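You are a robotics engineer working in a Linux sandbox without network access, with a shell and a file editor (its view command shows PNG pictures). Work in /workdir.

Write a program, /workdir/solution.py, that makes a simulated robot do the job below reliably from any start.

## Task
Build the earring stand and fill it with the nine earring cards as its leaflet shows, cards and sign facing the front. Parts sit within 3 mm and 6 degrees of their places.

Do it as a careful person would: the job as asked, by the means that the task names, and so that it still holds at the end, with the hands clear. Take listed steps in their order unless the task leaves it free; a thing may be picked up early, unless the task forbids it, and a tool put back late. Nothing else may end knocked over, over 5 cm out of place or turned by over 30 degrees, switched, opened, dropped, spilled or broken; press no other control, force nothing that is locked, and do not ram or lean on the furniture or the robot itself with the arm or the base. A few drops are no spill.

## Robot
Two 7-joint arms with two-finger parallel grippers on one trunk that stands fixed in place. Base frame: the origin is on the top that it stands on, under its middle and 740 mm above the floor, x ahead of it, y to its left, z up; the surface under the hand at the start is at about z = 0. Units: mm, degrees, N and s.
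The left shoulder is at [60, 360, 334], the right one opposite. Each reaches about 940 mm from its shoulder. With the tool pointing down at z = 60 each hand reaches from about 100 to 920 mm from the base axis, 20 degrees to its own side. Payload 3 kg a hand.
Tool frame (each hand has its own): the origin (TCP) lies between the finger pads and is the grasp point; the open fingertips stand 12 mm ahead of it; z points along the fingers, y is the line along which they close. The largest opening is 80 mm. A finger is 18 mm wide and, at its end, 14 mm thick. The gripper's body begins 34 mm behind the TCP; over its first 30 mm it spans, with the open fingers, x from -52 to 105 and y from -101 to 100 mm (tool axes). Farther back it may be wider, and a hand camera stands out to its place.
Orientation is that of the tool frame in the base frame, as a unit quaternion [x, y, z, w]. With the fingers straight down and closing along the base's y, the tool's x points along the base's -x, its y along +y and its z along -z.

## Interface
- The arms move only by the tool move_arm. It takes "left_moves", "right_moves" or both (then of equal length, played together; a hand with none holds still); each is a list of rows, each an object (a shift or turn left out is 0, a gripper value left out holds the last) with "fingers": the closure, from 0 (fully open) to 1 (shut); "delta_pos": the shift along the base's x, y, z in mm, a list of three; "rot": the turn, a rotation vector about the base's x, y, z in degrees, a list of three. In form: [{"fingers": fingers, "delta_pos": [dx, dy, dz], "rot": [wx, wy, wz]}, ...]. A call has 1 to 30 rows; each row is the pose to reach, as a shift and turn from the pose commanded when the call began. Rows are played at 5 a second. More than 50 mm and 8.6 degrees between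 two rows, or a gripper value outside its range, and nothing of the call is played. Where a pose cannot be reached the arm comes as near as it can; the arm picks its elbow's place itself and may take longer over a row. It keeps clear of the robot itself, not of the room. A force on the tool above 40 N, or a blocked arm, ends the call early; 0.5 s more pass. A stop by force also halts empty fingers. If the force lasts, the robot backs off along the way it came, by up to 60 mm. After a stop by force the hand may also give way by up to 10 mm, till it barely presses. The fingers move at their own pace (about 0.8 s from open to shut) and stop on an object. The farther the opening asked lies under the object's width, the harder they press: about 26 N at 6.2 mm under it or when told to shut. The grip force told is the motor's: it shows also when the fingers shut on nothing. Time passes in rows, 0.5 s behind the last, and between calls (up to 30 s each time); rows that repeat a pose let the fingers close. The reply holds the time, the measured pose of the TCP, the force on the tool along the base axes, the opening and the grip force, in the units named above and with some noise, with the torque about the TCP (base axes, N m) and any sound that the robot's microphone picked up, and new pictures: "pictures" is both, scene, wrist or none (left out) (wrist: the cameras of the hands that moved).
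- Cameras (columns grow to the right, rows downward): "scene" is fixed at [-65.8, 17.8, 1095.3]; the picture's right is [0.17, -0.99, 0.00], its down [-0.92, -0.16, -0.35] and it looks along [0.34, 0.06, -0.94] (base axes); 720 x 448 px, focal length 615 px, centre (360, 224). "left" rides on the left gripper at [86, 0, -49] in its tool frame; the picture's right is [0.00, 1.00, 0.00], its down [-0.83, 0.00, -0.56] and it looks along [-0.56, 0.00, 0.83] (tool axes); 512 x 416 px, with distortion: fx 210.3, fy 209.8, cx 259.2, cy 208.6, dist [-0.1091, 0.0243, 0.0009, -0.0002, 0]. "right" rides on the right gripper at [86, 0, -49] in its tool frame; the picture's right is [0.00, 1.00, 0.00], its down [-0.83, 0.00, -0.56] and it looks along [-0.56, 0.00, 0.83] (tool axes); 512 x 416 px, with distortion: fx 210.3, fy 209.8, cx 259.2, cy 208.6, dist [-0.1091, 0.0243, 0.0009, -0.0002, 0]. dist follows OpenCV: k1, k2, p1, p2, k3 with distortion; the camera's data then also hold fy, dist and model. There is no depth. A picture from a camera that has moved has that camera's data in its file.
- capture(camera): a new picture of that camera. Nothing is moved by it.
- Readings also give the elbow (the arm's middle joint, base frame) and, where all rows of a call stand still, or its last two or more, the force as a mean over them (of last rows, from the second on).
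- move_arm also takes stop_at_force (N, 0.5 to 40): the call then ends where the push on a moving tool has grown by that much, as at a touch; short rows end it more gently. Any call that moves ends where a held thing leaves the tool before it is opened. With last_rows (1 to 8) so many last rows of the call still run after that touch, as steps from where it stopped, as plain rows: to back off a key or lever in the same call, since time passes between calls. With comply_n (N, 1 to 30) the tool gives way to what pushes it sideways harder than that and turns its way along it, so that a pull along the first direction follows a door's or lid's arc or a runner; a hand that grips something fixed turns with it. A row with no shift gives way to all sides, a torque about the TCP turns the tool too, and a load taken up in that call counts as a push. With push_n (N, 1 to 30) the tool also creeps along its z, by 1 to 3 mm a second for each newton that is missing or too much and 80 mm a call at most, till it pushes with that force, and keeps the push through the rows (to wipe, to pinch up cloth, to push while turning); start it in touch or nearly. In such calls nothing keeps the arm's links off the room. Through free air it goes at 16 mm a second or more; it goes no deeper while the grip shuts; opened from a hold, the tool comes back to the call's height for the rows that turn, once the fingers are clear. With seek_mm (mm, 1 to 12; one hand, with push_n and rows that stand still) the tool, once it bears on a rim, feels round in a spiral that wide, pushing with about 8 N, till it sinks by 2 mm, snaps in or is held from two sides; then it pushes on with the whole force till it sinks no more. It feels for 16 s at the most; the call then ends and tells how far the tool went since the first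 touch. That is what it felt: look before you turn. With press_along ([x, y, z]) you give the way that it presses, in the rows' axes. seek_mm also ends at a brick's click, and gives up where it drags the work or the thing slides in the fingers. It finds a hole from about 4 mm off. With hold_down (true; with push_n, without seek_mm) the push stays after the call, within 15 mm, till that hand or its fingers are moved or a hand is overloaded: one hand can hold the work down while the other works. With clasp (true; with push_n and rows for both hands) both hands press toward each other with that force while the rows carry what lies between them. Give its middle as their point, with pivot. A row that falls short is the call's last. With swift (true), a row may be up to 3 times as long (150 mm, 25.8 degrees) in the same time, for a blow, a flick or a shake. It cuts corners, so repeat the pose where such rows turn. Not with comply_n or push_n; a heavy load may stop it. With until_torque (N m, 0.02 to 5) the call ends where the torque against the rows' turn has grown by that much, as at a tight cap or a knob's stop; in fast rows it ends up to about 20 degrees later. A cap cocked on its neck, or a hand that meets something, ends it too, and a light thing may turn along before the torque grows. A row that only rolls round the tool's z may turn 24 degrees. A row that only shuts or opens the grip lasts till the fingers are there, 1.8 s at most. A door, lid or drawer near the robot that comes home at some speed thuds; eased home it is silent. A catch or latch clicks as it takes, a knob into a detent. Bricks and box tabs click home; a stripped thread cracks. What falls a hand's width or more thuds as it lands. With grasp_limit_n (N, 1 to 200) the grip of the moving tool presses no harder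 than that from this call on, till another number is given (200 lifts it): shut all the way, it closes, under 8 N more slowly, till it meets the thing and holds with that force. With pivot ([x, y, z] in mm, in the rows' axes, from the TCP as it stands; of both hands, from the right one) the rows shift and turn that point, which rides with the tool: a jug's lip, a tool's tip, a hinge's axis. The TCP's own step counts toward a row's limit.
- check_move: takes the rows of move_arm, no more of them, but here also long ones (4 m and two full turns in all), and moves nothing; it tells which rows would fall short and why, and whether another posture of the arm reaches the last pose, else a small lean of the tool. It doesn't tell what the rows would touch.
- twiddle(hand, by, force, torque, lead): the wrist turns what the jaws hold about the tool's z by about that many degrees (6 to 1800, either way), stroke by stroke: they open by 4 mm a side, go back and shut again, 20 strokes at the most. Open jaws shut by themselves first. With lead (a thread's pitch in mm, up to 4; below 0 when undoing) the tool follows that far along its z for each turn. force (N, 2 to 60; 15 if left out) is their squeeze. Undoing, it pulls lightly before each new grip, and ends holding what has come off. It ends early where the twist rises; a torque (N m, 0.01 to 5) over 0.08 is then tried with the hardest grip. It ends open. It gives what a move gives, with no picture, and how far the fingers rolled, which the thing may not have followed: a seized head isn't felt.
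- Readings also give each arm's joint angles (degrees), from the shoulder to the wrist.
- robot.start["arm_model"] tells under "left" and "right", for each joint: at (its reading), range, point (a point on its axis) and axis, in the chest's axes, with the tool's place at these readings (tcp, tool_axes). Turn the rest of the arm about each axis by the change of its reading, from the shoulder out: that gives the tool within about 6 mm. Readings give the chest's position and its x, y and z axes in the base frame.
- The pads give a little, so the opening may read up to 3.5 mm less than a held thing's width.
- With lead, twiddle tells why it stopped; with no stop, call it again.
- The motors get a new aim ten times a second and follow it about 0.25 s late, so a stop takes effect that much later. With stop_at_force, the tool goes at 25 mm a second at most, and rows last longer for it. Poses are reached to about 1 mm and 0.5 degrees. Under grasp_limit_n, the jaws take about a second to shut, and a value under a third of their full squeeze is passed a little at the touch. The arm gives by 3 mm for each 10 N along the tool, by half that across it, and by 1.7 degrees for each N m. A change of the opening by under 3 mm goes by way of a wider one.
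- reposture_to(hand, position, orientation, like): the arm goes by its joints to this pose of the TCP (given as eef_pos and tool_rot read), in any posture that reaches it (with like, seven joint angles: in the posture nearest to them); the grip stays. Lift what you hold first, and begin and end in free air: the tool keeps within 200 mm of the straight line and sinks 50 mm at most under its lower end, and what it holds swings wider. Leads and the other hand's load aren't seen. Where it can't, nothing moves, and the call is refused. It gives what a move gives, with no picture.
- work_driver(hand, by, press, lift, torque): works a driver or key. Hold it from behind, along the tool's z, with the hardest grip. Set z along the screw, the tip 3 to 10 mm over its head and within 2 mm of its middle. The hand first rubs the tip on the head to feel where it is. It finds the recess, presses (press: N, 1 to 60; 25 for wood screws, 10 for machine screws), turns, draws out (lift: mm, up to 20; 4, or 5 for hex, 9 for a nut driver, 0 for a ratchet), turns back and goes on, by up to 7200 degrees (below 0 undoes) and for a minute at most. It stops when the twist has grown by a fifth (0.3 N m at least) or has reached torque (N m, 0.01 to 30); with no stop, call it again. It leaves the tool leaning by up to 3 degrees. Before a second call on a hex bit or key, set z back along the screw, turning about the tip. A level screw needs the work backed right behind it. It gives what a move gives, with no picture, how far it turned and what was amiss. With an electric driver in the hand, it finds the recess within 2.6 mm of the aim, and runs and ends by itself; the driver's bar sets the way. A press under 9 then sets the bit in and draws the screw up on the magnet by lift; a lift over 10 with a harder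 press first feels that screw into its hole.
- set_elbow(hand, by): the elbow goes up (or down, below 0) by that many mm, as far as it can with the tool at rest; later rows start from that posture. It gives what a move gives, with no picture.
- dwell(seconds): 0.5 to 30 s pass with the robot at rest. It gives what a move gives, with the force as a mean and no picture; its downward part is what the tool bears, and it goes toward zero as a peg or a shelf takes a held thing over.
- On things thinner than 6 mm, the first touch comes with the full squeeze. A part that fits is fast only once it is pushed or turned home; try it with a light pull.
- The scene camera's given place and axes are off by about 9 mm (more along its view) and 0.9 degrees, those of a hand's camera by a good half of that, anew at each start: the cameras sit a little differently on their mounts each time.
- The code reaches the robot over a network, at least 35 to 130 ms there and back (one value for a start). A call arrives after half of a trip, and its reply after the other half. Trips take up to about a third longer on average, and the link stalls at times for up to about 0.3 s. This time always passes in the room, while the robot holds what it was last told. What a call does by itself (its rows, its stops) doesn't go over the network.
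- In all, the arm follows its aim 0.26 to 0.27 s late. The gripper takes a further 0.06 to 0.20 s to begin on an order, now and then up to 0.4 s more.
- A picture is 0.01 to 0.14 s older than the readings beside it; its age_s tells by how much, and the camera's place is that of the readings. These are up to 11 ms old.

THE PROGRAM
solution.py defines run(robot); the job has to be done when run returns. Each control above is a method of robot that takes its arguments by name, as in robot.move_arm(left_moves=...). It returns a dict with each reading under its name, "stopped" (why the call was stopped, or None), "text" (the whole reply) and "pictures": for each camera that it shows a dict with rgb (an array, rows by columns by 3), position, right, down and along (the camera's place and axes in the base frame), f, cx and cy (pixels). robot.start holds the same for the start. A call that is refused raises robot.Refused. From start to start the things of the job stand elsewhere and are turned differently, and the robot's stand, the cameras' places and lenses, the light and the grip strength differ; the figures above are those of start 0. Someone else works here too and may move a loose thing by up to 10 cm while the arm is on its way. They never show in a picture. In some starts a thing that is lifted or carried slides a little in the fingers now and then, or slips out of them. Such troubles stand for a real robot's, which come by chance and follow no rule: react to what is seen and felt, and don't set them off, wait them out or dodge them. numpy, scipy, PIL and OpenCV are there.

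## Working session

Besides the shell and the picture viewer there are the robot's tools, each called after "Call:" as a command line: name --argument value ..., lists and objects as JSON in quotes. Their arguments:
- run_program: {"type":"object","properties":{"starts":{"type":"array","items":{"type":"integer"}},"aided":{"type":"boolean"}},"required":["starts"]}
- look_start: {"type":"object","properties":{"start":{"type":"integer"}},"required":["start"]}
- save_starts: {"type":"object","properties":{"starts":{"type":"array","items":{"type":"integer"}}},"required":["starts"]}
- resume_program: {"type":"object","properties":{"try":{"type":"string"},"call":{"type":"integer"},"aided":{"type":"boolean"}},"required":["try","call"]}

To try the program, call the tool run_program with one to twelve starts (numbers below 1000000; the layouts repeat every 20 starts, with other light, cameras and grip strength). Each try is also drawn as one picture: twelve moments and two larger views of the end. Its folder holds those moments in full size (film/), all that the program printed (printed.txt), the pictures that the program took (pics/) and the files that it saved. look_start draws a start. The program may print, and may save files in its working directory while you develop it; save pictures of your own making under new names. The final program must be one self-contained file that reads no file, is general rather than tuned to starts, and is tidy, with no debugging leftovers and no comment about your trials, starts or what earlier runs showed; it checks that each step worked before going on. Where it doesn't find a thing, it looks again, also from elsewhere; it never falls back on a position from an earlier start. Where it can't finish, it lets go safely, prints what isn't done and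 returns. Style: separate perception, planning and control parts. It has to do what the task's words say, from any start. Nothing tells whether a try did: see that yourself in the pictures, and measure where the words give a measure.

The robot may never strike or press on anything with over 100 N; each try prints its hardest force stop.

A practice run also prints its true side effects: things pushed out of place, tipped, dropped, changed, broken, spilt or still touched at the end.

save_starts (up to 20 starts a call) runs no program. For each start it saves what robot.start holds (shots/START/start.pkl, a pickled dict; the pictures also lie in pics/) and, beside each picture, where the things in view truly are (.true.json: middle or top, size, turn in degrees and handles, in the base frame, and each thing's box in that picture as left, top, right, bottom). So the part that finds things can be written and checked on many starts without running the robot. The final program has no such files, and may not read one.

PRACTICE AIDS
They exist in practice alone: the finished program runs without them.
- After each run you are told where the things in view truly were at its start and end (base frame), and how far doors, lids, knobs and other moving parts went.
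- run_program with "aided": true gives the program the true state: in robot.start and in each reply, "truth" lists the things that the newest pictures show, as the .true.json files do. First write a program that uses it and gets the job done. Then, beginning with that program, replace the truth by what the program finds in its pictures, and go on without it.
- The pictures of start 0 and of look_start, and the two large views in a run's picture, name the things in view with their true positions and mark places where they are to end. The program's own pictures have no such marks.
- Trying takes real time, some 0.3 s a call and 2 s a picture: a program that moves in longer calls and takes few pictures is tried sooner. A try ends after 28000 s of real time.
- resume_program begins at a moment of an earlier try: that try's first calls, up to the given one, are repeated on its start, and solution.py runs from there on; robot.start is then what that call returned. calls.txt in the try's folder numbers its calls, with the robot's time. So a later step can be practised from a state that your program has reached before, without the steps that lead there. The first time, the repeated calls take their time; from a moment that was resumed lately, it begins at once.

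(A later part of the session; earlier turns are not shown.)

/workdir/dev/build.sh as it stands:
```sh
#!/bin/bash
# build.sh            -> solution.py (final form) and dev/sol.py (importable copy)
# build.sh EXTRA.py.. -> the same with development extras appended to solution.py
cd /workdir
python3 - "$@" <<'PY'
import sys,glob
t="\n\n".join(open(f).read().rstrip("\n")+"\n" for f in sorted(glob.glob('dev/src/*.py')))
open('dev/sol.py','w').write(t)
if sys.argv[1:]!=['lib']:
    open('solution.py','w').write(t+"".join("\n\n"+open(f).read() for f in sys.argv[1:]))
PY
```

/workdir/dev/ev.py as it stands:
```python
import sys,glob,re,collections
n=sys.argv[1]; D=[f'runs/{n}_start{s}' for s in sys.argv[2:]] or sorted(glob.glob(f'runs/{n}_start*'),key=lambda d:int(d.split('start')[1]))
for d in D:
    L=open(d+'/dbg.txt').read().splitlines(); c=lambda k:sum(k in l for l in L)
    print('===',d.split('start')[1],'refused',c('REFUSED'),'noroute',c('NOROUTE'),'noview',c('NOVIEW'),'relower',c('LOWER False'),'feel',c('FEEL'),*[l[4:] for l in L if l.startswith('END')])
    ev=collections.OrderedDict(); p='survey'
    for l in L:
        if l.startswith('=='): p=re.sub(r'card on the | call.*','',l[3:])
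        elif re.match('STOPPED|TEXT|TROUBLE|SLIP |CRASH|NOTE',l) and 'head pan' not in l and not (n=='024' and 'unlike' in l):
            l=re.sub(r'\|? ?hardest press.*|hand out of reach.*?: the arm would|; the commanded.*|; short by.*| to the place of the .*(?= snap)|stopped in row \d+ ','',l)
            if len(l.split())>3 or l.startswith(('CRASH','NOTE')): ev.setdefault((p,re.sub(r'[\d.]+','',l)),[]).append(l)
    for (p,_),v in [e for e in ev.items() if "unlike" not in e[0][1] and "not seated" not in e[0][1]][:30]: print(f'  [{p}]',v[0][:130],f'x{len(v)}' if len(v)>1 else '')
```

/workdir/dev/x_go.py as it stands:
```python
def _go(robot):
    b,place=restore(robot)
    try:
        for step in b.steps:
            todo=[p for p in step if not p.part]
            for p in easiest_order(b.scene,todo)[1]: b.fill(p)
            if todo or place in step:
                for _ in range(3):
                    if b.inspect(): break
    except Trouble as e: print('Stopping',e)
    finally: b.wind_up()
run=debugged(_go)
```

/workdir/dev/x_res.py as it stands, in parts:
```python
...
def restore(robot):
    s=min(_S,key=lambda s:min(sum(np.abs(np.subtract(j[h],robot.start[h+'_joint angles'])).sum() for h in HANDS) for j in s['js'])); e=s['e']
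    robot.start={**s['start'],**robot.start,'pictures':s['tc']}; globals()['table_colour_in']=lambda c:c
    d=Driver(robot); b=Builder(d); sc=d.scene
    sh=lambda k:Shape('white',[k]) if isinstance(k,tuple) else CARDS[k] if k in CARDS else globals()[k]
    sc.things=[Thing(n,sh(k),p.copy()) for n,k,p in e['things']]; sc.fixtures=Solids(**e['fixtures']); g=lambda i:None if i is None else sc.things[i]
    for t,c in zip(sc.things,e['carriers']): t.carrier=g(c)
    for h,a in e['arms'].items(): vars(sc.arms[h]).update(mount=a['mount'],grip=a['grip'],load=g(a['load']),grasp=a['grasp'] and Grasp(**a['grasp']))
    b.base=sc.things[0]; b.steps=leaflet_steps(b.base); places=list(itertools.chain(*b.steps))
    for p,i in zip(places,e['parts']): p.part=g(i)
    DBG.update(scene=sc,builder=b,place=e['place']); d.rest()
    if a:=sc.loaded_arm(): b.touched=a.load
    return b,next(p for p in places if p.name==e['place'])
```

Call:
resume_program --try "032_start61" --call 816 --aided true

```text
start 61: the program ran to its end; ended at 1321 s after 26 calls; force stops 0; side effects: none; picture: runs/033_start61/film.png
truly, at the start (base frame, mm): stepped cheek middle [324.0, -238.0, 66.0], turned -100.0 degrees; sign post middle [422.0, -255.0, 112.0], turned -100.0 degrees; stepped cheek middle [316.0, -281.0, 66.0], turned -100.0 degrees; sign post middle [415.0, -298.0, 112.0], turned -100.0 degrees; slotted rail middle [381.0, -353.0, 10.0], turned 2.0 degrees; slotted rail middle [375.0, -408.0, 10.0], turned -9.0 degrees; slotted rail middle [319.0, -500.0, 10.0], turned -6.0 degrees; earring sign middle [420.0, 164.0, 18.0], turned 113.0 degrees; pink drop earring card middle [220.0, 181.0, 38.0], turned -92.0 degrees; daisy earring card middle [222.0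, 240.0, 38.0], turned -92.0 degrees; pink drop earring card middle [265.0, 179.0, 38.0], turned -92.0 degrees; daisy earring card middle [267.0, 238.0, 38.0], turned -92.0 degrees; yellow hoop earring card middle [218.0, 122.0, 38.0], turned -92.0 degrees; daisy earring card middle [312.0, 237.0, 38.0], turned -92.0 degrees; yellow hoop earring card middle [263.0, 120.0, 38.0], turned -92.0 degrees; pink drop earring card middle [310.0, 178.0, 38.0], turned -92.0 degrees
truly, at the end (base frame, mm): stepped cheek middle [322.0, -167.0, 66.0], turned -90.0 degrees; sign post middle [423.0, -254.0, 112.0], turned -100.0 degrees; stepped cheek middle [322.0, 27.0, 66.0], turned -90.0 degrees; sign post middle [415.0, -298.0, 112.0], turned -100.0 degrees; slotted rail middle [368.0, -70.0, 123.0], turned 90.0 degrees; slotted rail middle [274.0, -70.0, 55.0], turned 90.0 degrees; slotted rail middle [321.0, -70.0, 89.0], turned 90.0 degrees; earring sign middle [420.0, 164.0, 18.0], turned 113.0 degrees; pink drop earring card middle [270.0, -10.0, 87.0], turned -90.0 degrees; daisy earring card middle [317.0, -129.0, 121.0], turned -90.0 degrees; pink drop earring card middle [270.0, -128.0, 87.0], turned -90.0 degrees; daisy earring card middle [317.0, -12.0, 121.0], turned -90.0 degrees; yellow hoop earring card middle [317.0, -70.0, 121.0], turned -90.0 degrees; daisy earring card middle [276.0, -70.0, 87.0], turned -90.0 degrees; yellow hoop earring card middle [364.0, -12.0, 155.0], turned -90.0 degrees; pink drop earring card middle [364.0, -70.0, 155.0], turned -90.0 degrees
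Not done: left post, right post, sign
CRASH TypeError("unsupported operand type(s) for -: 'dict' and 'float'")
```

Call:
resume_program --try "032_start68" --call 1158 --aided true

```text
start 68: the program ran to its end; ended at 1920 s after 30 calls; force stops 0; side effects: none; picture: runs/034_start68/film.png
truly, at the start (base frame, mm): stepped cheek middle [281.0, -202.0, 66.0], turned -91.0 degrees; sign post middle [381.0, -203.0, 112.0], turned -91.0 degrees; stepped cheek middle [281.0, -246.0, 66.0], turned -91.0 degrees; sign post middle [381.0, -247.0, 112.0], turned -91.0 degrees; slotted rail middle [350.0, -298.0, 10.0], turned -3.0 degrees; slotted rail middle [236.0, -352.0, 10.0], turned 3.0 degrees; slotted rail middle [392.0, -427.0, 10.0], turned -18.0 degrees; earring sign middle [442.0, 261.0, 18.0], turned -87.0 degrees; pink drop earring card middle [275.0, 216.0, 38.0], turned -81.0 degrees; daisy earring card middle [266.0, 274.0, 38.0], turned -81.0 degrees; pink drop earring card middle [320.0, 223.0, 38.0], turned -81.0 degrees; daisy earring card middle [310.0, 281.0, 38.0], turned -81.0 degrees; yellow hoop earring card middle [285.0, 157.0, 38.0], turned -81.0 degrees; daisy earring card middle [355.0, 288.0, 38.0], turned -81.0 degrees; yellow hoop earring card middle [329.0, 165.0, 38.0], turned -81.0 degrees; pink drop earring card middle [364.0, 230.0, 38.0], turned -81.0 degrees
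truly, at the end (base frame, mm): stepped cheek middle [322.0, -117.0, 66.0], turned -90.0 degrees; sign post middle [403.0, 40.0, 112.0], turned -90.0 degrees; stepped cheek middle [322.0, 77.0, 66.0], turned -90.0 degrees; sign post middle [403.0, -80.0, 112.0], turned -90.0 degrees; slotted rail middle [368.0, -20.0, 123.0], turned 90.0 degrees; slotted rail middle [274.0, -21.0, 55.0], turned -90.0 degrees; slotted rail middle [321.0, -20.0, 89.0], turned 90.0 degrees; earring sign middle [407.0, -20.0, 216.0], turned -90.0 degrees; pink drop earring card middle [270.0, 39.0, 87.0], turned -90.0 degrees; daisy earring card middle [317.0, 39.0, 121.0], turned -90.0 degrees; pink drop earring card middle [270.0, -79.0, 87.0], turned -90.0 degrees; daisy earring card middle [270.0, -20.0, 87.0], turned -90.0 degrees; yellow hoop earring card middle [364.0, 39.0, 155.0], turned -90.0 degrees; daisy earring card middle [317.0, -79.0, 121.0], turned -90.0 degrees; yellow hoop earring card middle [317.0, -20.0, 121.0], turned -90.0 degrees; pink drop earring card middle [364.0, -19.0, 155.0], turned -90.0 degrees
Not done: sign
CRASH TypeError("unsupported operand type(s) for -: 'dict' and 'float'")
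```

```bash
cd /workdir; ls runs | tail -3; for d in $(ls -d runs/* | tail -2); do grep -v "^ holds\|^ fit.*card \[[0-9]*, [0-9]*\].*agree 0.[789]" $d/dbg.txt | cut -c1-160 | head -24; done
```

```text
032_start69
033_start61
034_start68
== inspect call 1 t 1284 snap 0
CRASH Traceback (most recent call last):
 File "solution.py", line 2431, in run
 try: main(r)
 ~~~~^^^
 File "solution.py", line 2515, in _go
 if b.inspect(): break
 ~~~~~~~~~^^
 File "solution.py", line 2445, in g
 try: return f(*a,**k)
 ~^^^^^^^^
 File "solution.py", line 2335, in inspect
 views = list(self.survey.looks_at(self.base.middle + 100 * Z, 300, ((35, 35), (-35, 35)), self.scene.things))
 File "solution.py", line 2004, in looks_at
 yield self.driver.clear_look(arm)
 ~~~~~~~~~~~~~~~~~~~~~~^^^^^
 File "solution.py", line 1932, in clear_look
 return self.look(arm)
 ~~~~~~~~~^^^^^
 File "solution.py", line 2411, in look
 v=_look(s,arm); v.index=len(DBG['views']); v.hand=arm.hand
 File "solution.py", line 1810, in look
 return self.view_in(self.robot.capture(camera=arm.hand), arm)
 ~~~~~~~~~~~~^^^^^^^^^^^^^^^^^^^^^^^^^^^^^^^^^^^^^^^^^^
== sign call 1 t 1877 snap 0
NOTE straighten sign left cost 0.5 call 1 t 1877 snap 1
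CRASH Traceback (most recent call last):
 File "solution.py", line 2431, in run
 try: main(r)
 ~~~~^^^
 File "solution.py", line 2512, in _go
 for p in easiest_order(b.scene,todo)[1]: b.fill(p)
 ~~~~~~^^^
 File "solution.py", line 2445, in g
 try: return f(*a,**k)
 ~^^^^^^^^
 File "solution.py", line 2318, in fill
 if place.part or not self.advance(place):
 ~~~~~~~~~~~~^^^^^^^
 File "solution.py", line 2445, in g
 try: return f(*a,**k)
 ~^^^^^^^^
 File "solution.py", line 2306, in advance
 self.straighten(place, part, *nudge)
 ~~~~~~~~~~~~~~~^^^^^^^^^^^^^^^^^^^^^
 File "solution.py", line 2445, in g
 try: return f(*a,**k)
 ~^^^^^^^^
```

```bash
cd /workdir && sed -i "s/globals()\['table_colour_in'\]=lambda c:c/globals()['table_colour_in']=lambda c,*a,_f=table_colour_in:_f(c,*a) if isinstance(c,dict) else c/" dev/mkres.py && grep -n "table_colour_in" dev/src/*.py && dev/py dev/mkres.py 32_61:51 32_68:69 32_60:60 && dev/build.sh dev/x_debug.py dev/x_job.py dev/x_res.py dev/x_go.py
```

```text
dev/src/20_views.py:33:def table_colour_in(picture):
dev/src/20_views.py:53:        lighter = np.mean(table_colour_in(self.picture) - self.table_colour)
dev/src/40_control.py:80:        return View(picture, tool, arm.mount, cover, table_colour_in(self.robot.start["pictures"][arm.hand]))
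```

Call:
resume_program --try "032_start68" --call 1158 --aided true

```text
start 68: the program ran to its end; ended at 1974 s after 61 calls; force stops 0; side effects: none; picture: runs/035_start68/film.png
truly, at the start (base frame, mm): stepped cheek middle [281.0, -202.0, 66.0], turned -91.0 degrees; sign post middle [381.0, -203.0, 112.0], turned -91.0 degrees; stepped cheek middle [281.0, -246.0, 66.0], turned -91.0 degrees; sign post middle [381.0, -247.0, 112.0], turned -91.0 degrees; slotted rail middle [350.0, -298.0, 10.0], turned -3.0 degrees; slotted rail middle [236.0, -352.0, 10.0], turned 3.0 degrees; slotted rail middle [392.0, -427.0, 10.0], turned -18.0 degrees; earring sign middle [442.0, 261.0, 18.0], turned -87.0 degrees; pink drop earring card middle [275.0, 216.0, 38.0], turned -81.0 degrees; daisy earring card middle [266.0, 274.0, 38.0], turned -81.0 degrees; pink drop earring card middle [320.0, 223.0, 38.0], turned -81.0 degrees; daisy earring card middle [310.0, 281.0, 38.0], turned -81.0 degrees; yellow hoop earring card middle [285.0, 157.0, 38.0], turned -81.0 degrees; daisy earring card middle [355.0, 288.0, 38.0], turned -81.0 degrees; yellow hoop earring card middle [329.0, 165.0, 38.0], turned -81.0 degrees; pink drop earring card middle [364.0, 230.0, 38.0], turned -81.0 degrees
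truly, at the end (base frame, mm): stepped cheek middle [322.0, -117.0, 66.0], turned -90.0 degrees; sign post middle [400.0, 40.0, 112.0], turned -90.0 degrees; stepped cheek middle [322.0, 77.0, 66.0], turned -90.0 degrees; sign post middle [400.0, -80.0, 112.0], turned -90.0 degrees; slotted rail middle [368.0, -20.0, 123.0], turned 90.0 degrees; slotted rail middle [274.0, -21.0, 55.0], turned -90.0 degrees; slotted rail middle [321.0, -20.0, 89.0], turned 90.0 degrees; earring sign middle [400.0, -20.0, 216.0], turned -90.0 degrees; pink drop earring card middle [270.0, 39.0, 87.0], turned -90.0 degrees; daisy earring card middle [317.0, 39.0, 121.0], turned -90.0 degrees; pink drop earring card middle [270.0, -79.0, 87.0], turned -90.0 degrees; daisy earring card middle [270.0, -20.0, 87.0], turned -90.0 degrees; yellow hoop earring card middle [364.0, 39.0, 155.0], turned -90.0 degrees; daisy earring card middle [317.0, -79.0, 121.0], turned -90.0 degrees; yellow hoop earring card middle [317.0, -20.0, 121.0], turned -90.0 degrees; pink drop earring card middle [364.0, -19.0, 155.0], turned -90.0 degrees
The stand is built and filled.
```

Call:
resume_program --try "032_start61" --call 816 --aided true

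```text
start 61: the program ran to its end; ended at 1719 s after 267 calls; force stops 0; side effects: none; picture: runs/036_start61/film.png
truly, at the start (base frame, mm): stepped cheek middle [324.0, -238.0, 66.0], turned -100.0 degrees; sign post middle [422.0, -255.0, 112.0], turned -100.0 degrees; stepped cheek middle [316.0, -281.0, 66.0], turned -100.0 degrees; sign post middle [415.0, -298.0, 112.0], turned -100.0 degrees; slotted rail middle [381.0, -353.0, 10.0], turned 2.0 degrees; slotted rail middle [375.0, -408.0, 10.0], turned -9.0 degrees; slotted rail middle [319.0, -500.0, 10.0], turned -6.0 degrees; earring sign middle [420.0, 164.0, 18.0], turned 113.0 degrees; pink drop earring card middle [220.0, 181.0, 38.0], turned -92.0 degrees; daisy earring card middle [222.0, 240.0, 38.0], turned -92.0 degrees; pink drop earring card middle [265.0, 179.0, 38.0], turned -92.0 degrees; daisy earring card middle [267.0, 238.0, 38.0], turned -92.0 degrees; yellow hoop earring card middle [218.0, 122.0, 38.0], turned -92.0 degrees; daisy earring card middle [312.0, 237.0, 38.0], turned -92.0 degrees; yellow hoop earring card middle [263.0, 120.0, 38.0], turned -92.0 degrees; pink drop earring card middle [310.0, 178.0, 38.0], turned -92.0 degrees
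truly, at the end (base frame, mm): stepped cheek middle [322.0, -167.0, 66.0], turned -90.0 degrees; sign post middle [400.0, -130.0, 112.0], turned -90.0 degrees; stepped cheek middle [322.0, 27.0, 66.0], turned -90.0 degrees; sign post middle [400.0, -10.0, 112.0], turned 30.0 degrees; slotted rail middle [368.0, -70.0, 123.0], turned 90.0 degrees; slotted rail middle [274.0, -70.0, 55.0], turned 90.0 degrees; slotted rail middle [321.0, -70.0, 89.0], turned 90.0 degrees; earring sign middle [401.0, -71.0, 216.0], turned -90.0 degrees; pink drop earring card middle [270.0, -10.0, 87.0], turned -90.0 degrees; daisy earring card middle [317.0, -129.0, 121.0], turned -90.0 degrees; pink drop earring card middle [270.0, -128.0, 87.0], turned -90.0 degrees; daisy earring card middle [317.0, -12.0, 121.0], turned -90.0 degrees; yellow hoop earring card middle [317.0, -70.0, 121.0], turned -90.0 degrees; daisy earring card middle [270.0, -70.0, 87.0], turned -90.0 degrees; yellow hoop earring card middle [364.0, -12.0, 155.0], turned -90.0 degrees; pink drop earring card middle [364.0, -70.0, 155.0], turned -90.0 degrees
The stand is built and filled.
```

```bash
cd /workdir; for d in $(ls -d runs/* | tail -2); do echo $d; grep -v "^ holds\|^ fit.*card \[[0-9]*, [0-9]*\].*agree 0.[789]" $d/dbg.txt | cut -c1-150 | head -16; done
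```

```text
runs/035_start68
== sign call 1 t 1877 snap 0
NOTE straighten sign left cost 0.5 call 1 t 1877 snap 1
 fit0 base [0, 1] [0.1 -1.11 0. 0. -0. 0.09] agree 0.79 doubt 0.59
 glide 26 l togo [-0.14 0.46 0. ] off [0.14 -0.46 -0. ] [-0.11 -0.23 0.06] F [0.9, -0.4, -0.4] w 0.0
 glide 27 l togo [-0.08 0.2 1. ] off [0.08 -0.2 -1. ] [-0.11 -0.23 0.06] F [-0.8, -0.3, 0.6] w 0.0
 fit1 sign [2, 3] [1.01 -0.21 0.28 0.15 -0.12 0.01] agree 0.89 doubt 0.50
== inspect call 33 t 1929 snap 2
 fit2 base [4, 5] [-0.24 0.05 0. -0. -0. -0.04] agree 0.86 doubt 0.56
 fit7 hoop card [4, 5] [0.14 0.24 -0.46 -0.27 -2.11 0.09] agree 0.64 doubt 1.00
 fit12 sign [4, 5] [0.91 -0. 0.41 0.19 0.09 -0.01] agree 0.84 doubt 0.96
END cpu 11 s, 6 views, 61 calls, t 1974
runs/036_start61
== inspect call 1 t 1284 snap 0
 fit0 base [0, 1] [-0.53 -0.04 -0. 0. -0. 0.12] agree 0.85 doubt 0.57
NOTE not seated [0.1 -0.39 1.3 0.1 5.6 -0.07]
== middle card on the bottom rail call 38 t 1332 snap 1
NOTE straighten middle card on the bottom rail left cost 0.7 call 38 t 1332 snap 2
 NOROUTE [0. -45. -0. 95. -0. 110. -30.] [108.0, 11.0, 7.0, 170.0, -86.0, 78.0, 87.0] snap 3
 NOVIEW right snap 4
 fit9 base [2, 3] [0.63 -0.12 -0. -0. -0. -0.07] agree 0.91 doubt 0.55
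 glide 66 l togo [0.99 -0.27 0.35] off [-0.99 0.27 -0.35] [0. -0.2 -0.2] F [0.3, -0.2, 0.5] w 0.0
 glide 67 l togo [1.22 -0.43 1.75] off [-1.22 0.43 -1.75] [0. -0.2 -0.2] F [0.1, -0.5, 0.0] w 0.0
== inspect call 73 t 1401 snap 5
NOTE unlike 78 [81. -42. 41. 115. -30. 147. 35.] [91. -37. 36. 114. -29. 151. 44.]
 fit12 base [6, 7] [-0.74 0.04 -0. 0. -0. 0.05] agree 0.89 doubt 0.56
== right post call 113 t 1456 snap 6
 FETCH post [422.37 -254.13 6. ] left grasp [0. 0. 196.] [0. 0. -1.] w12 r0 cost 0.4 [61. 37. -2. 85. 1. 59. -41.] call 113 t 1456 snap 7
 fit22 parts block [8] [0.09 -0.05 0. 0. -0. -0.07] agree 0.96 doubt 0.81
```

```bash
cd /workdir && dev/build.sh dev/x_debug.py dev/x_job.py
```

```text
(no output)
```

Call:
run_program --starts '[70,71,72,73,74,75,76,77,78,79]' --aided true

```text
start 70: the program ran to its end; ended at 1565 s after 984 calls; force stops 0; side effects: none; picture: runs/037_start70/film.png
truly, at the start (base frame, mm): stepped cheek middle [422.0, -197.0, 66.0], turned -92.0 degrees; sign post middle [522.0, -201.0, 112.0], turned -92.0 degrees; stepped cheek middle [420.0, -241.0, 66.0], turned -92.0 degrees; sign post middle [520.0, -245.0, 112.0], turned -92.0 degrees; slotted rail middle [414.0, -305.0, 10.0], turned -2.0 degrees; slotted rail middle [356.0, -351.0, 10.0], turned 3.0 degrees; slotted rail middle [319.0, -436.0, 10.0], turned -6.0 degrees; earring sign middle [474.0, 196.0, 18.0], turned -98.0 degrees; pink drop earring card middle [285.0, 240.0, 38.0], turned -75.0 degrees; daisy earring card middle [269.0, 297.0, 38.0], turned -75.0 degrees; pink drop earring card middle [329.0, 252.0, 38.0], turned -75.0 degrees; daisy earring card middle [313.0, 309.0, 38.0], turned -75.0 degrees; yellow hoop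 earring card middle [301.0, 183.0, 38.0], turned -75.0 degrees; daisy earring card middle [356.0, 321.0, 38.0], turned -75.0 degrees; yellow hoop earring card middle [344.0, 195.0, 38.0], turned -75.0 degrees; pink drop earring card middle [372.0, 264.0, 38.0], turned -75.0 degrees
truly, at the end (base frame, mm): stepped cheek middle [322.0, 77.0, 66.0], turned -90.0 degrees; sign post middle [400.0, 40.0, 112.0], turned -90.0 degrees; stepped cheek middle [322.0, -117.0, 66.0], turned -90.0 degrees; sign post middle [400.0, -80.0, 112.0], turned -60.0 degrees; slotted rail middle [275.0, -20.0, 55.0], turned 90.0 degrees; slotted rail middle [322.0, -20.0, 89.0], turned 90.0 degrees; slotted rail middle [368.0, -20.0, 123.0], turned 90.0 degrees; earring sign middle [400.0, -20.0, 216.0], turned -90.0 degrees; pink drop earring card middle [270.0, 39.0, 87.0], turned -90.0 degrees; daisy earring card middle [317.0, 39.0, 121.0], turned -90.0 degrees; pink drop earring card middle [270.0, -79.0, 87.0], turned -90.0 degrees; daisy earring card middle [317.0, -79.0, 121.0], turned -90.0 degrees; yellow hoop earring card middle [364.0, 39.0, 155.0], turned -90.0 degrees; daisy earring card middle [270.0, -21.0, 87.0], turned -90.0 degrees; yellow hoop earring card middle [317.0, -21.0, 121.0], turned -90.0 degrees; pink drop earring card middle [364.0, -20.0, 155.0], turned -90.0 degrees
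The stand is built and filled.

start 71: the program ran to its end; ended at 1834 s after 1135 calls; force stops 0; side effects: none; picture: runs/037_start71/film.png
truly, at the start (base frame, mm): stepped cheek middle [188.0, -125.0, 66.0], turned -81.0 degrees; sign post middle [287.0, -109.0, 112.0], turned -81.0 degrees; stepped cheek middle [195.0, -168.0, 66.0], turned -81.0 degrees; sign post middle [294.0, -153.0, 112.0], turned -81.0 degrees; slotted rail middle [540.0, 16.0, 10.0], turned 65.0 degrees; slotted rail middle [494.0, -152.0, 10.0], turned 175.0 degrees; slotted rail middle [443.0, -222.0, 10.0], turned 1.0 degrees; earring sign middle [410.0, 325.0, 18.0], turned -90.0 degrees; pink drop earring card middle [248.0, 371.0, 38.0], turned -105.0 degrees; daisy earring card middle [264.0, 428.0, 38.0], turned -105.0 degrees; pink drop earring card middle [291.0, 360.0, 38.0], turned -105.0 degrees; daisy earring card middle [307.0, 416.0, 38.0], turned -105.0 degrees; yellow hoop earring card middle [232.0, 315.0, 38.0], turned -105.0 degrees; daisy earring card middle [350.0, 405.0, 38.0], turned -105.0 degrees; yellow hoop earring card middle [276.0, 303.0, 38.0], turned -105.0 degrees; pink drop earring card middle [335.0, 348.0, 38.0], turned -105.0 degrees
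truly, at the end (base frame, mm): stepped cheek middle [272.0, -17.0, 66.0], turned -90.0 degrees; sign post middle [349.0, 140.0, 112.0], turned -60.0 degrees; stepped cheek middle [272.0, 177.0, 66.0], turned -90.0 degrees; sign post middle [350.0, 20.0, 112.0], turned -60.0 degrees; slotted rail middle [224.0, 80.0, 55.0], turned 90.0 degrees; slotted rail middle [319.0, 80.0, 123.0], turned -90.0 degrees; slotted rail middle [271.0, 80.0, 89.0], turned 90.0 degrees; earring sign middle [349.0, 79.0, 216.0], turned -90.0 degrees; pink drop earring card middle [314.0, 80.0, 155.0], turned -90.0 degrees; daisy earring card middle [267.0, 139.0, 121.0], turned -90.0 degrees; pink drop earring card middle [220.0, 139.0, 87.0], turned -90.0 degrees; daisy earring card middle [267.0, 22.0, 121.0], turned -90.0 degrees; yellow hoop earring card middle [267.0, 81.0, 121.0], turned -90.0 degrees; daisy earring card middle [220.0, 80.0, 87.0], turned -90.0 degrees; yellow hoop earring card middle [314.0, 21.0, 155.0], turned -90.0 degrees; pink drop earring card middle [220.0, 21.0, 87.0], turned -90.0 degrees
The stand is built and filled.

start 72: the program ran to its end; ended at 2395 s after 1566 calls; force stops 0; side effects: none; picture: runs/037_start72/film.png
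truly, at the start (base frame, mm): stepped cheek middle [218.0, 262.0, 66.0], turned -86.0 degrees; sign post middle [317.0, 268.0, 112.0], turned -86.0 degrees; stepped cheek middle [220.0, 218.0, 66.0], turned -86.0 degrees; sign post middle [320.0, 224.0, 112.0], turned -86.0 degrees; slotted rail middle [349.0, 148.0, 10.0], turned -9.0 degrees; slotted rail middle [304.0, -17.0, 10.0], turned -3.0 degrees; slotted rail middle [309.0, 68.0, 10.0], turned 7.0 degrees; earring sign middle [463.0, 634.0, 18.0], turned -92.0 degrees; pink drop earring card middle [205.0, 677.0, 38.0], turned -91.0 degrees; daisy earring card middle [206.0, 736.0, 38.0], turned -91.0 degrees; pink drop earring card middle [250.0, 677.0, 38.0], turned -91.0 degrees; daisy earring card middle [251.0, 736.0, 38.0], turned -91.0 degrees; yellow hoop earring card middle [205.0, 618.0, 38.0], turned -91.0 degrees; daisy earring card middle [296.0, 735.0, 38.0], turned -91.0 degrees; yellow hoop earring card middle [250.0, 618.0, 38.0], turned -91.0 degrees; pink drop earring card middle [295.0, 676.0, 38.0], turned -91.0 degrees
truly, at the end (base frame, mm): stepped cheek middle [321.0, 333.0, 66.0], turned -90.0 degrees; sign post middle [400.0, 490.0, 112.0], turned -60.0 degrees; stepped cheek middle [321.0, 527.0, 66.0], turned -90.0 degrees; sign post middle [400.0, 370.0, 112.0], turned -61.0 degrees; slotted rail middle [321.0, 430.0, 89.0], turned -90.0 degrees; slotted rail middle [369.0, 430.0, 123.0], turned 90.0 degrees; slotted rail middle [274.0, 430.0, 55.0], turned 90.0 degrees; earring sign middle [400.0, 431.0, 216.0], turned -90.0 degrees; pink drop earring card middle [270.0, 371.0, 87.0], turned -90.0 degrees; daisy earring card middle [316.0, 489.0, 121.0], turned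 -90.0 degrees; pink drop earring card middle [269.0, 489.0, 87.0], turned -90.0 degrees; daisy earring card middle [316.0, 371.0, 121.0], turned -90.0 degrees; yellow hoop earring card middle [316.0, 430.0, 121.0], turned -90.0 degrees; daisy earring card middle [270.0, 430.0, 87.0], turned -90.0 degrees; yellow hoop earring card middle [364.0, 371.0, 155.0], turned -90.0 degrees; pink drop earring card middle [364.0, 430.0, 155.0], turned -90.0 degrees
middle card on the middle rail: the middle card on the middle rail does not go in
right card on the bottom rail: the right hand did not get through
The stand is built and filled.

start 73: the program ran to its end; ended at 1495 s after 908 calls; force stops 0; side effects: none; picture: runs/037_start73/film.png
truly, at the start (base frame, mm): stepped cheek middle [233.0, -231.0, 66.0], turned -96.0 degrees; sign post middle [332.0, -241.0, 112.0], turned -96.0 degrees; stepped cheek middle [228.0, -275.0, 66.0], turned -96.0 degrees; sign post middle [328.0, -285.0, 112.0], turned -96.0 degrees; slotted rail middle [492.0, -191.0, 10.0], turned 100.0 degrees; slotted rail middle [363.0, -352.0, 10.0], turned -11.0 degrees; slotted rail middle [360.0, -484.0, 10.0], turned 15.0 degrees; earring sign middle [460.0, 204.0, 18.0], turned -90.0 degrees; pink drop earring card middle [217.0, 163.0, 38.0], turned -70.0 degrees; daisy earring card middle [197.0, 218.0, 38.0], turned -70.0 degrees; pink drop earring card middle [260.0, 178.0, 38.0], turned -70.0 degrees; daisy earring card middle [239.0, 234.0, 38.0], turned -70.0 degrees; yellow hoop earring card middle [238.0, 107.0, 38.0], turned -70.0 degrees; daisy earring card middle [282.0, 249.0, 38.0], turned -70.0 degrees; yellow hoop earring card middle [280.0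, 123.0, 38.0], turned -70.0 degrees; pink drop earring card middle [302.0, 194.0, 38.0], turned -70.0 degrees
truly, at the end (base frame, mm): stepped cheek middle [322.0, -167.0, 66.0], turned -90.0 degrees; sign post middle [400.0, -130.0, 112.0], turned -90.0 degrees; stepped cheek middle [321.0, 27.0, 66.0], turned -90.0 degrees; sign post middle [400.0, -10.0, 112.0], turned -90.0 degrees; slotted rail middle [321.0, -70.0, 89.0], turned -90.0 degrees; slotted rail middle [368.0, -70.0, 123.0], turned 90.0 degrees; slotted rail middle [274.0, -70.0, 55.0], turned 90.0 degrees; earring sign middle [400.0, -70.0, 216.0], turned -90.0 degrees; pink drop earring card middle [269.0, -11.0, 87.0], turned -90.0 degrees; daisy earring card middle [316.0, -11.0, 121.0], turned -90.0 degrees; pink drop earring card middle [270.0, -129.0, 87.0], turned -90.0 degrees; daisy earring card middle [317.0, -129.0, 121.0], turned -90.0 degrees; yellow hoop earring card middle [363.0, -11.0, 155.0], turned -90.0 degrees; daisy earring card middle [270.0, -71.0, 87.0], turned -90.0 degrees; yellow hoop earring card middle [317.0, -70.0, 121.0], turned -90.0 degrees; pink drop earring card middle [363.0, -70.0, 155.0], turned -90.0 degrees
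The stand is built and filled.

start 74: the program ran to its end; ended at 1903 s after 1191 calls; force stops 0; side effects: none; picture: runs/037_start74/film.png
truly, at the start (base frame, mm): stepped cheek middle [203.0, 172.0, 66.0], turned -96.0 degrees; sign post middle [303.0, 162.0, 112.0], turned -96.0 degrees; stepped cheek middle [198.0, 129.0, 66.0], turned -96.0 degrees; sign post middle [298.0, 118.0, 112.0], turned -96.0 degrees; slotted rail middle [354.0, 71.0, 10.0], turned 0.0 degrees; slotted rail middle [336.0, -8.0, 10.0], turned -9.0 degrees; slotted rail middle [243.0, -116.0, 10.0], turned 1.0 degrees; earring sign middle [402.0, 629.0, 18.0], turned -96.0 degrees; pink drop earring card middle [230.0, 559.0, 38.0], turned -81.0 degrees; daisy earring card middle [221.0, 617.0, 38.0], turned -81.0 degrees; pink drop earring card middle [274.0, 566.0, 38.0], turned -81.0 degrees; daisy earring card middle [265.0, 624.0, 38.0], turned -81.0 degrees; yellow hoop earring card middle [239.0, 500.0, 38.0], turned -81.0 degrees; daisy earring card middle [310.0, 631.0, 38.0], turned -81.0 degrees; yellow hoop earring card middle [283.0, 507.0, 38.0], turned -81.0 degrees; pink drop earring card middle [319.0, 572.0, 38.0], turned -81.0 degrees
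truly, at the end (base frame, mm): stepped cheek middle [322.0, 233.0, 66.0], turned -90.0 degrees; sign post middle [400.0, 270.0, 112.0], turned -60.0 degrees; stepped cheek middle [321.0, 427.0, 66.0], turned -90.0 degrees; sign post middle [400.0, 390.0, 112.0], turned -13.0 degrees; slotted rail middle [322.0, 330.0, 89.0], turned 90.0 degrees; slotted rail middle [274.0, 330.0, 55.0], turned 90.0 degrees; slotted rail middle [369.0, 330.0, 123.0], turned -90.0 degrees; earring sign middle [401.0, 330.0, 216.0], turned -90.0 degrees; pink drop earring card middle [269.0, 388.0, 87.0], turned -90.0 degrees; daisy earring card middle [317.0, 388.0, 121.0], turned -90.0 degrees; pink drop earring card middle [364.0, 330.0, 155.0], turned -90.0 degrees; daisy earring card middle [269.0, 329.0, 87.0], turned -90.0 degrees; yellow hoop earring card middle [364.0, 389.0, 155.0], turned -90.0 degrees; daisy earring card middle [317.0, 270.0, 121.0], turned -90.0 degrees; yellow hoop earring card middle [317.0, 331.0, 121.0], turned -90.0 degrees; pink drop earring card middle [270.0, 271.0, 87.0], turned -90.0 degrees
The stand is built and filled.

start 75: the program ran to its end; ended at 2172 s after 1323 calls; force stops 0; side effects: none; picture: runs/037_start75/film.png
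truly, at the start (base frame, mm): stepped cheek middle [212.0, 137.0, 66.0], turned -102.0 degrees; sign post middle [310.0, 116.0, 112.0], turned -102.0 degrees; stepped cheek middle [203.0, 94.0, 66.0], turned -102.0 degrees; sign post middle [301.0, 73.0, 112.0], turned -102.0 degrees; slotted rail middle [351.0, 8.0, 10.0], turned 2.0 degrees; slotted rail middle [546.0, 127.0, 10.0], turned 101.0 degrees; slotted rail middle [384.0, -98.0, 10.0], turned 172.0 degrees; earring sign middle [424.0, 542.0, 18.0], turned 59.0 degrees; pink drop earring card middle [227.0, 599.0, 38.0], turned -82.0 degrees; daisy earring card middle [219.0, 657.0, 38.0], turned -82.0 degrees; pink drop earring card middle [272.0, 605.0, 38.0], turned -82.0 degrees; daisy earring card middle [263.0, 663.0, 38.0], turned -82.0 degrees; yellow hoop earring card middle [236.0, 540.0, 38.0], turned -82.0 degrees; daisy earring card middle [308.0, 670.0, 38.0], turned -82.0 degrees; yellow hoop earring card middle [280.0, 547.0, 38.0], turned -82.0 degrees; pink drop earring card middle [316.0, 612.0, 38.0], turned -82.0 degrees
truly, at the end (base frame, mm): stepped cheek middle [322.0, 233.0, 66.0], turned -90.0 degrees; sign post middle [400.0, 390.0, 112.0], turned -60.0 degrees; stepped cheek middle [322.0, 427.0, 66.0], turned -90.0 degrees; sign post middle [400.0, 270.0, 112.0], turned 10.0 degrees; slotted rail middle [369.0, 330.0, 123.0], turned -90.0 degrees; slotted rail middle [322.0, 330.0, 89.0], turned 90.0 degrees; slotted rail middle [275.0, 330.0, 55.0], turned -90.0 degrees; earring sign middle [400.0, 331.0, 216.0], turned -90.0 degrees; pink drop earring card middle [271.0, 390.0, 87.0], turned -90.0 degrees; daisy earring card middle [318.0, 388.0, 121.0], turned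 -90.0 degrees; pink drop earring card middle [270.0, 272.0, 87.0], turned -90.0 degrees; daisy earring card middle [270.0, 330.0, 87.0], turned -90.0 degrees; yellow hoop earring card middle [318.0, 329.0, 121.0], turned -90.0 degrees; daisy earring card middle [318.0, 270.0, 121.0], turned -90.0 degrees; yellow hoop earring card middle [364.0, 389.0, 155.0], turned -90.0 degrees; pink drop earring card middle [364.0, 331.0, 155.0], turned -90.0 degrees
middle rail: the rail slipped out of the fingers
middle card on the middle rail: the left arm finds no way
The stand is built and filled.

start 76: the program ran to its end; ended at 1803 s after 1088 calls; force stops 0; side effects: none; picture: runs/037_start76/film.png
truly, at the start (base frame, mm): stepped cheek middle [319.0, -128.0, 66.0], turned -96.0 degrees; sign post middle [418.0, -138.0, 112.0], turned -96.0 degrees; stepped cheek middle [314.0, -172.0, 66.0], turned -96.0 degrees; sign post middle [414.0, -182.0, 112.0], turned -96.0 degrees; slotted rail middle [316.0, -253.0, 10.0], turned -177.0 degrees; slotted rail middle [409.0, -300.0, 10.0], turned -3.0 degrees; slotted rail middle [381.0, -367.0, 10.0], turned -13.0 degrees; earring sign middle [428.0, 306.0, 18.0], turned 104.0 degrees; pink drop earring card middle [250.0, 325.0, 38.0], turned -99.0 degrees; daisy earring card middle [259.0, 383.0, 38.0], turned -99.0 degrees; pink drop earring card middle [294.0, 318.0, 38.0], turned -99.0 degrees; daisy earring card middle [304.0, 376.0, 38.0], turned -99.0 degrees; yellow hoop earring card middle [240.0, 267.0, 38.0], turned -99.0 degrees; daisy earring card middle [348.0, 369.0, 38.0], turned -99.0 degrees; yellow hoop earring card middle [285.0, 260.0, 38.0], turned -99.0 degrees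; pink drop earring card middle [339.0, 311.0, 38.0], turned -99.0 degrees
truly, at the end (base frame, mm): stepped cheek middle [322.0, -67.0, 66.0], turned -90.0 degrees; sign post middle [400.0, -30.0, 112.0], turned -90.0 degrees; stepped cheek middle [322.0, 127.0, 66.0], turned -90.0 degrees; sign post middle [400.0, 90.0, 112.0], turned -90.0 degrees; slotted rail middle [368.0, 30.0, 123.0], turned -90.0 degrees; slotted rail middle [321.0, 30.0, 89.0], turned 90.0 degrees; slotted rail middle [274.0, 30.0, 55.0], turned 90.0 degrees; earring sign middle [401.0, 30.0, 216.0], turned -90.0 degrees; pink drop earring card middle [364.0, 31.0, 155.0], turned -90.0 degrees; daisy earring card middle [317.0, 88.0, 121.0], turned -90.0 degrees; pink drop earring card middle [270.0, -29.0, 87.0], turned -90.0 degrees; daisy earring card middle [317.0, -30.0, 121.0], turned -90.0 degrees; yellow hoop earring card middle [364.0, 90.0, 155.0], turned -90.0 degrees; daisy earring card middle [270.0, 30.0, 87.0], turned -90.0 degrees; yellow hoop earring card middle [364.0, -28.0, 155.0], turned -90.0 degrees; pink drop earring card middle [270.0, 89.0, 87.0], turned -90.0 degrees
The stand is built and filled.

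start 77: the program ran to its end; ended at 1577 s after 931 calls; force stops 0; side effects: none; picture: runs/037_start77/film.png
truly, at the start (base frame, mm): stepped cheek middle [348.0, -144.0, 66.0], turned -79.0 degrees; sign post middle [446.0, -124.0, 112.0], turned -79.0 degrees; stepped cheek middle [357.0, -187.0, 66.0], turned -79.0 degrees; sign post middle [455.0, -167.0, 112.0], turned -79.0 degrees; slotted rail middle [355.0, -247.0, 10.0], turned 0.0 degrees; slotted rail middle [355.0, -296.0, 10.0], turned 0.0 degrees; slotted rail middle [359.0, -385.0, 10.0], turned -163.0 degrees; earring sign middle [441.0, 305.0, 18.0], turned -90.0 degrees; pink drop earring card middle [237.0, 328.0, 38.0], turned -112.0 degrees; daisy earring card middle [260.0, 383.0, 38.0], turned -112.0 degrees; pink drop earring card middle [279.0, 311.0, 38.0], turned -112.0 degrees; daisy earring card middle [301.0, 366.0, 38.0], turned -112.0 degrees; yellow hoop earring card middle [215.0, 273.0, 38.0], turned -112.0 degrees; daisy earring card middle [343.0, 348.0, 38.0], turned -112.0 degrees; yellow hoop earring card middle [257.0, 256.0, 38.0], turned -112.0 degrees; pink drop earring card middle [321.0, 294.0, 38.0], turned -112.0 degrees
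truly, at the end (base frame, mm): stepped cheek middle [322.0, -67.0, 66.0], turned -90.0 degrees; sign post middle [400.0, 90.0, 112.0], turned -60.0 degrees; stepped cheek middle [322.0, 127.0, 66.0], turned -90.0 degrees; sign post middle [400.0, -30.0, 112.0], turned -90.0 degrees; slotted rail middle [322.0, 30.0, 89.0], turned -90.0 degrees; slotted rail middle [274.0, 29.0, 55.0], turned -90.0 degrees; slotted rail middle [369.0, 30.0, 123.0], turned -90.0 degrees; earring sign middle [401.0, 30.0, 216.0], turned -90.0 degrees; pink drop earring card middle [270.0, 88.0, 87.0], turned -90.0 degrees; daisy earring card middle [317.0, 89.0, 121.0], turned -90.0 degrees; pink drop earring card middle [364.0, 31.0, 155.0], turned -90.0 degrees; daisy earring card middle [270.0, 29.0, 87.0], turned -90.0 degrees; yellow hoop earring card middle [364.0, 89.0, 155.0], turned -90.0 degrees; daisy earring card middle [317.0, -28.0, 121.0], turned -90.0 degrees; yellow hoop earring card middle [364.0, -29.0, 155.0], turned -90.0 degrees; pink drop earring card middle [270.0, -29.0, 87.0], turned -90.0 degrees
The stand is built and filled.

start 78: the program ran to its end; ended at 1304 s after 838 calls; force stops 0; side effects: none; picture: runs/037_start78/film.png
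truly, at the start (base frame, mm): stepped cheek middle [234.0, -182.0, 66.0], turned -87.0 degrees; sign post middle [334.0, -177.0, 112.0], turned -87.0 degrees; stepped cheek middle [236.0, -226.0, 66.0], turned -87.0 degrees; sign post middle [336.0, -221.0, 112.0], turned -87.0 degrees; slotted rail middle [394.0, -286.0, 10.0], turned -6.0 degrees; slotted rail middle [364.0, -344.0, 10.0], turned 4.0 degrees; slotted rail middle [348.0, -434.0, 10.0], turned -6.0 degrees; earring sign middle [445.0, 191.0, 18.0], turned -95.0 degrees; pink drop earring card middle [197.0, 245.0, 38.0], turned -75.0 degrees; daisy earring card middle [182.0, 302.0, 38.0], turned -75.0 degrees; pink drop earring card middle [240.0, 257.0, 38.0], turned -75.0 degrees; daisy earring card middle [225.0, 314.0, 38.0], turned -75.0 degrees; yellow hoop earring card middle [212.0, 188.0, 38.0], turned -75.0 degrees; daisy earring card middle [268.0, 325.0, 38.0], turned -75.0 degrees; yellow hoop earring card middle [256.0, 200.0, 38.0], turned -75.0 degrees; pink drop earring card middle [284.0, 268.0, 38.0], turned -75.0 degrees
truly, at the end (base frame, mm): stepped cheek middle [322.0, -117.0, 66.0], turned -90.0 degrees; sign post middle [334.0, -177.0, 112.0], turned -87.0 degrees; stepped cheek middle [322.0, 77.0, 66.0], turned -90.0 degrees; sign post middle [336.0, -221.0, 112.0], turned -87.0 degrees; slotted rail middle [368.0, -20.0, 123.0], turned 90.0 degrees; slotted rail middle [274.0, -20.0, 55.0], turned 90.0 degrees; slotted rail middle [321.0, -20.0, 89.0], turned 90.0 degrees; earring sign middle [445.0, 191.0, 18.0], turned -95.0 degrees; pink drop earring card middle [364.0, -20.0, 155.0], turned -90.0 degrees; daisy earring card middle [317.0, -79.0, 121.0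], turned -90.0 degrees; pink drop earring card middle [270.0, 38.0, 87.0], turned -90.0 degrees; daisy earring card middle [317.0, 38.0, 121.0], turned -90.0 degrees; yellow hoop earring card middle [364.0, 39.0, 155.0], turned -90.0 degrees; daisy earring card middle [307.0, 120.0, 3.0], turned -90.0 degrees; yellow hoop earring card middle [317.0, -20.0, 121.0], turned -90.0 degrees; pink drop earring card middle [270.0, -80.0, 87.0], turned -90.0 degrees
left card on the middle rail: the daisy card slipped out of the fingers
Stopping: the middle card on the bottom rail could not be set in
Not done: middle card on the bottom rail, left post, right post, sign

start 79: the program ran to its end; ended at 1649 s after 1025 calls; force stops 0; side effects: none; picture: runs/037_start79/film.png
truly, at the start (base frame, mm): stepped cheek middle [365.0, -232.0, 66.0], turned -98.0 degrees; sign post middle [464.0, -246.0, 112.0], turned -98.0 degrees; stepped cheek middle [359.0, -275.0, 66.0], turned -98.0 degrees; sign post middle [458.0, -290.0, 112.0], turned -98.0 degrees; slotted rail middle [358.0, -348.0, 10.0], turned 5.0 degrees; slotted rail middle [192.0, -474.0, 10.0], turned -177.0 degrees; slotted rail middle [535.0, -400.0, 10.0], turned 1.0 degrees; earring sign middle [382.0, 246.0, 18.0], turned -96.0 degrees; pink drop earring card middle [182.0, 211.0, 38.0], turned -121.0 degrees; daisy earring card middle [212.0, 261.0, 38.0], turned -121.0 degrees; pink drop earring card middle [221.0, 188.0, 38.0], turned -121.0 degrees; daisy earring card middle [251.0, 238.0, 38.0], turned -121.0 degrees; yellow hoop earring card middle [152.0, 160.0, 38.0], turned -121.0 degrees; daisy earring card middle [290.0, 215.0, 38.0], turned -121.0 degrees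; yellow hoop earring card middle [190.0, 137.0, 38.0], turned -121.0 degrees; pink drop earring card middle [259.0, 164.0, 38.0], turned -121.0 degrees
truly, at the end (base frame, mm): stepped cheek middle [322.0, 27.0, 66.0], turned -90.0 degrees; sign post middle [400.0, -130.0, 112.0], turned -90.0 degrees; stepped cheek middle [322.0, -167.0, 66.0], turned -90.0 degrees; sign post middle [400.0, -10.0, 112.0], turned -30.0 degrees; slotted rail middle [369.0, -70.0, 123.0], turned 90.0 degrees; slotted rail middle [275.0, -70.0, 55.0], turned -90.0 degrees; slotted rail middle [322.0, -70.0, 89.0], turned 90.0 degrees; earring sign middle [401.0, -70.0, 216.0], turned -90.0 degrees; pink drop earring card middle [364.0, -70.0, 155.0], turned -90.0 degrees; daisy earring card middle [317.0, -128.0, 121.0], turned -90.0 degrees; pink drop earring card middle [271.0, -129.0, 87.0], turned -90.0 degrees; daisy earring card middle [317.0, -11.0, 121.0], turned -90.0 degrees; yellow hoop earring card middle [364.0, -11.0, 155.0], turned -90.0 degrees; daisy earring card middle [270.0, -70.0, 87.0], turned -90.0 degrees; yellow hoop earring card middle [317.0, -69.0, 121.0], turned -90.0 degrees; pink drop earring card middle [270.0, -11.0, 87.0], turned -90.0 degrees
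The stand is built and filled.
```

```bash
cd /workdir && dev/py dev/ev.py 037 | cut -c1-170 | head -90
```

```text
=== 70 refused 0 noroute 0 noview 0 relower 2 feel 7 cpu 142 s, 125 views, 984 calls, t 1565
  [middle rail] NOTE examine right call 222 t 364 snap 14 
  [middle middle rail] NOTE examine left call 558 t 884 snap 36 
=== 71 refused 50 noroute 5 noview 4 relower 0 feel 0 cpu 238 s, 128 views, 1135 calls, t 1834
  [middle middle rail] NOTE find_fallen hoop card [270.23 80.05 120.9 ] call 484 t 852 snap 35 
  [middle middle rail] NOTE found hoop card [268.5 80.1 120.7] x [1. 0. 0.1] z [-0.1 0. 1. ] call 528 t 914 snap 36 
  [middle middle rail] NOTE truly [267.0, 80.0, 121.0] -90.0 6 off 2 
  [left middle rail] NOTE examine right call 563 t 969 snap 40 
  [sign] NOTE examine right call 1055 t 1725 snap 71 
=== 72 refused 0 noroute 0 noview 4 relower 9 feel 23 cpu 175 s, 180 views, 1566 calls, t 2395
  [middle middle rail] NOTE examine left call 619 t 994 snap 37 x2
  [middle middle rail] TROUBLE in deliver the middle card on the middle rail does not go in snap 40 
  [right bottom rail] TEXT 1274 move_arm right  meet the robot's body 
  [right bottom rail] TROUBLE in deliver the right hand did not get through snap 61 
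  [right bottom rail] NOTE look_over call 1275 t 1954 snap 62 
  [right bottom rail] NOTE examine right call 1297 t 1984 snap 63 
=== 73 refused 0 noroute 2 noview 0 relower 0 feel 2 cpu 147 s, 112 views, 908 calls, t 1495
=== 74 refused 1 noroute 10 noview 4 relower 0 feel 1 cpu 261 s, 134 views, 1191 calls, t 1903
  [right cheek] NOTE examine right call 190 t 279 snap 7 
  [left post] NOTE examine left call 1054 t 1676 snap 70 
=== 75 refused 2 noroute 16 noview 7 relower 4 feel 8 cpu 307 s, 157 views, 1323 calls, t 2172
  [survey] NOTE flipped sign [16] [-0.04 -0.12 -0.08 0. ] 
  [middle rail] STOPPED 225 reposture_to stopped (right hand): the held thing left the tool 
  [middle rail] TROUBLE in deliver the rail slipped out of the fingers snap 26 
  [middle rail] NOTE find_fallen rail [541.5 133.19 9.52] call 225 t 397 snap 27 
  [middle rail] NOTE found rail [544.6 125.8 9.6] x [0.98 0.19 0. ] z [-0. -0. 1.] call 263 t 456 snap 28 
  [middle rail] NOTE truly [545.0, 126.0, 10.0] 101.0 0 off 1 
  [middle rail] NOTE examine right call 276 t 481 snap 30 
  [right top rail] NOTE examine left call 473 t 860 snap 52 
  [middle middle rail] TROUBLE in hand_over the left arm finds no way snap 59 
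  [middle middle rail] NOTE examine left call 658 t 1153 snap 61 
  [right middle rail] NOTE examine left call 866 t 1462 snap 70 
  [right post] NOTE examine left call 1193 t 1971 snap 92 
=== 76 refused 0 noroute 4 noview 1 relower 0 feel 2 cpu 182 s, 123 views, 1088 calls, t 1803
  [survey] NOTE flipped sign [16, 17] [-0. -0.31 -0.13 0.18] 
  [right top rail] NOTE examine right call 481 t 803 snap 31 
  [middle middle rail] NOTE examine right call 650 t 1082 snap 41 
=== 77 refused 0 noroute 1 noview 1 relower 0 feel 0 cpu 159 s, 117 views, 931 calls, t 1577
  [left cheek] NOTE examine left call 144 t 246 snap 6 
=== 78 refused 0 noroute 0 noview 0 relower 0 feel 1 cpu 119 s, 102 views, 838 calls, t 1304
  [left middle rail] TROUBLE in deliver the daisy card slipped out of the fingers snap 30 
  [left middle rail] NOTE find_fallen daisy card [325.33 38.4 33.15] call 464 t 749 snap 31 
  [left middle rail] NOTE flipped daisy card [60, 61, 62, 63] [-1.21 -0.92 0. 0. ] 
  [left middle rail] NOTE found daisy card [306.5 120.5 5.3] x [0. 0.03 1. ] z [1. -0. -0.] call 499 t 790 snap 32 
  [left middle rail] NOTE truly [307.0, 120.0, 3.0] -90.0 90 off 2 
  [middle bottom rail] TROUBLE in fill the middle card on the bottom rail could not be set in snap 51 
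=== 79 refused 0 noroute 0 noview 0 relower 0 feel 1 cpu 150 s, 124 views, 1025 calls, t 1649
  [bottom rail] NOTE examine right call 188 t 304 snap 10 
```

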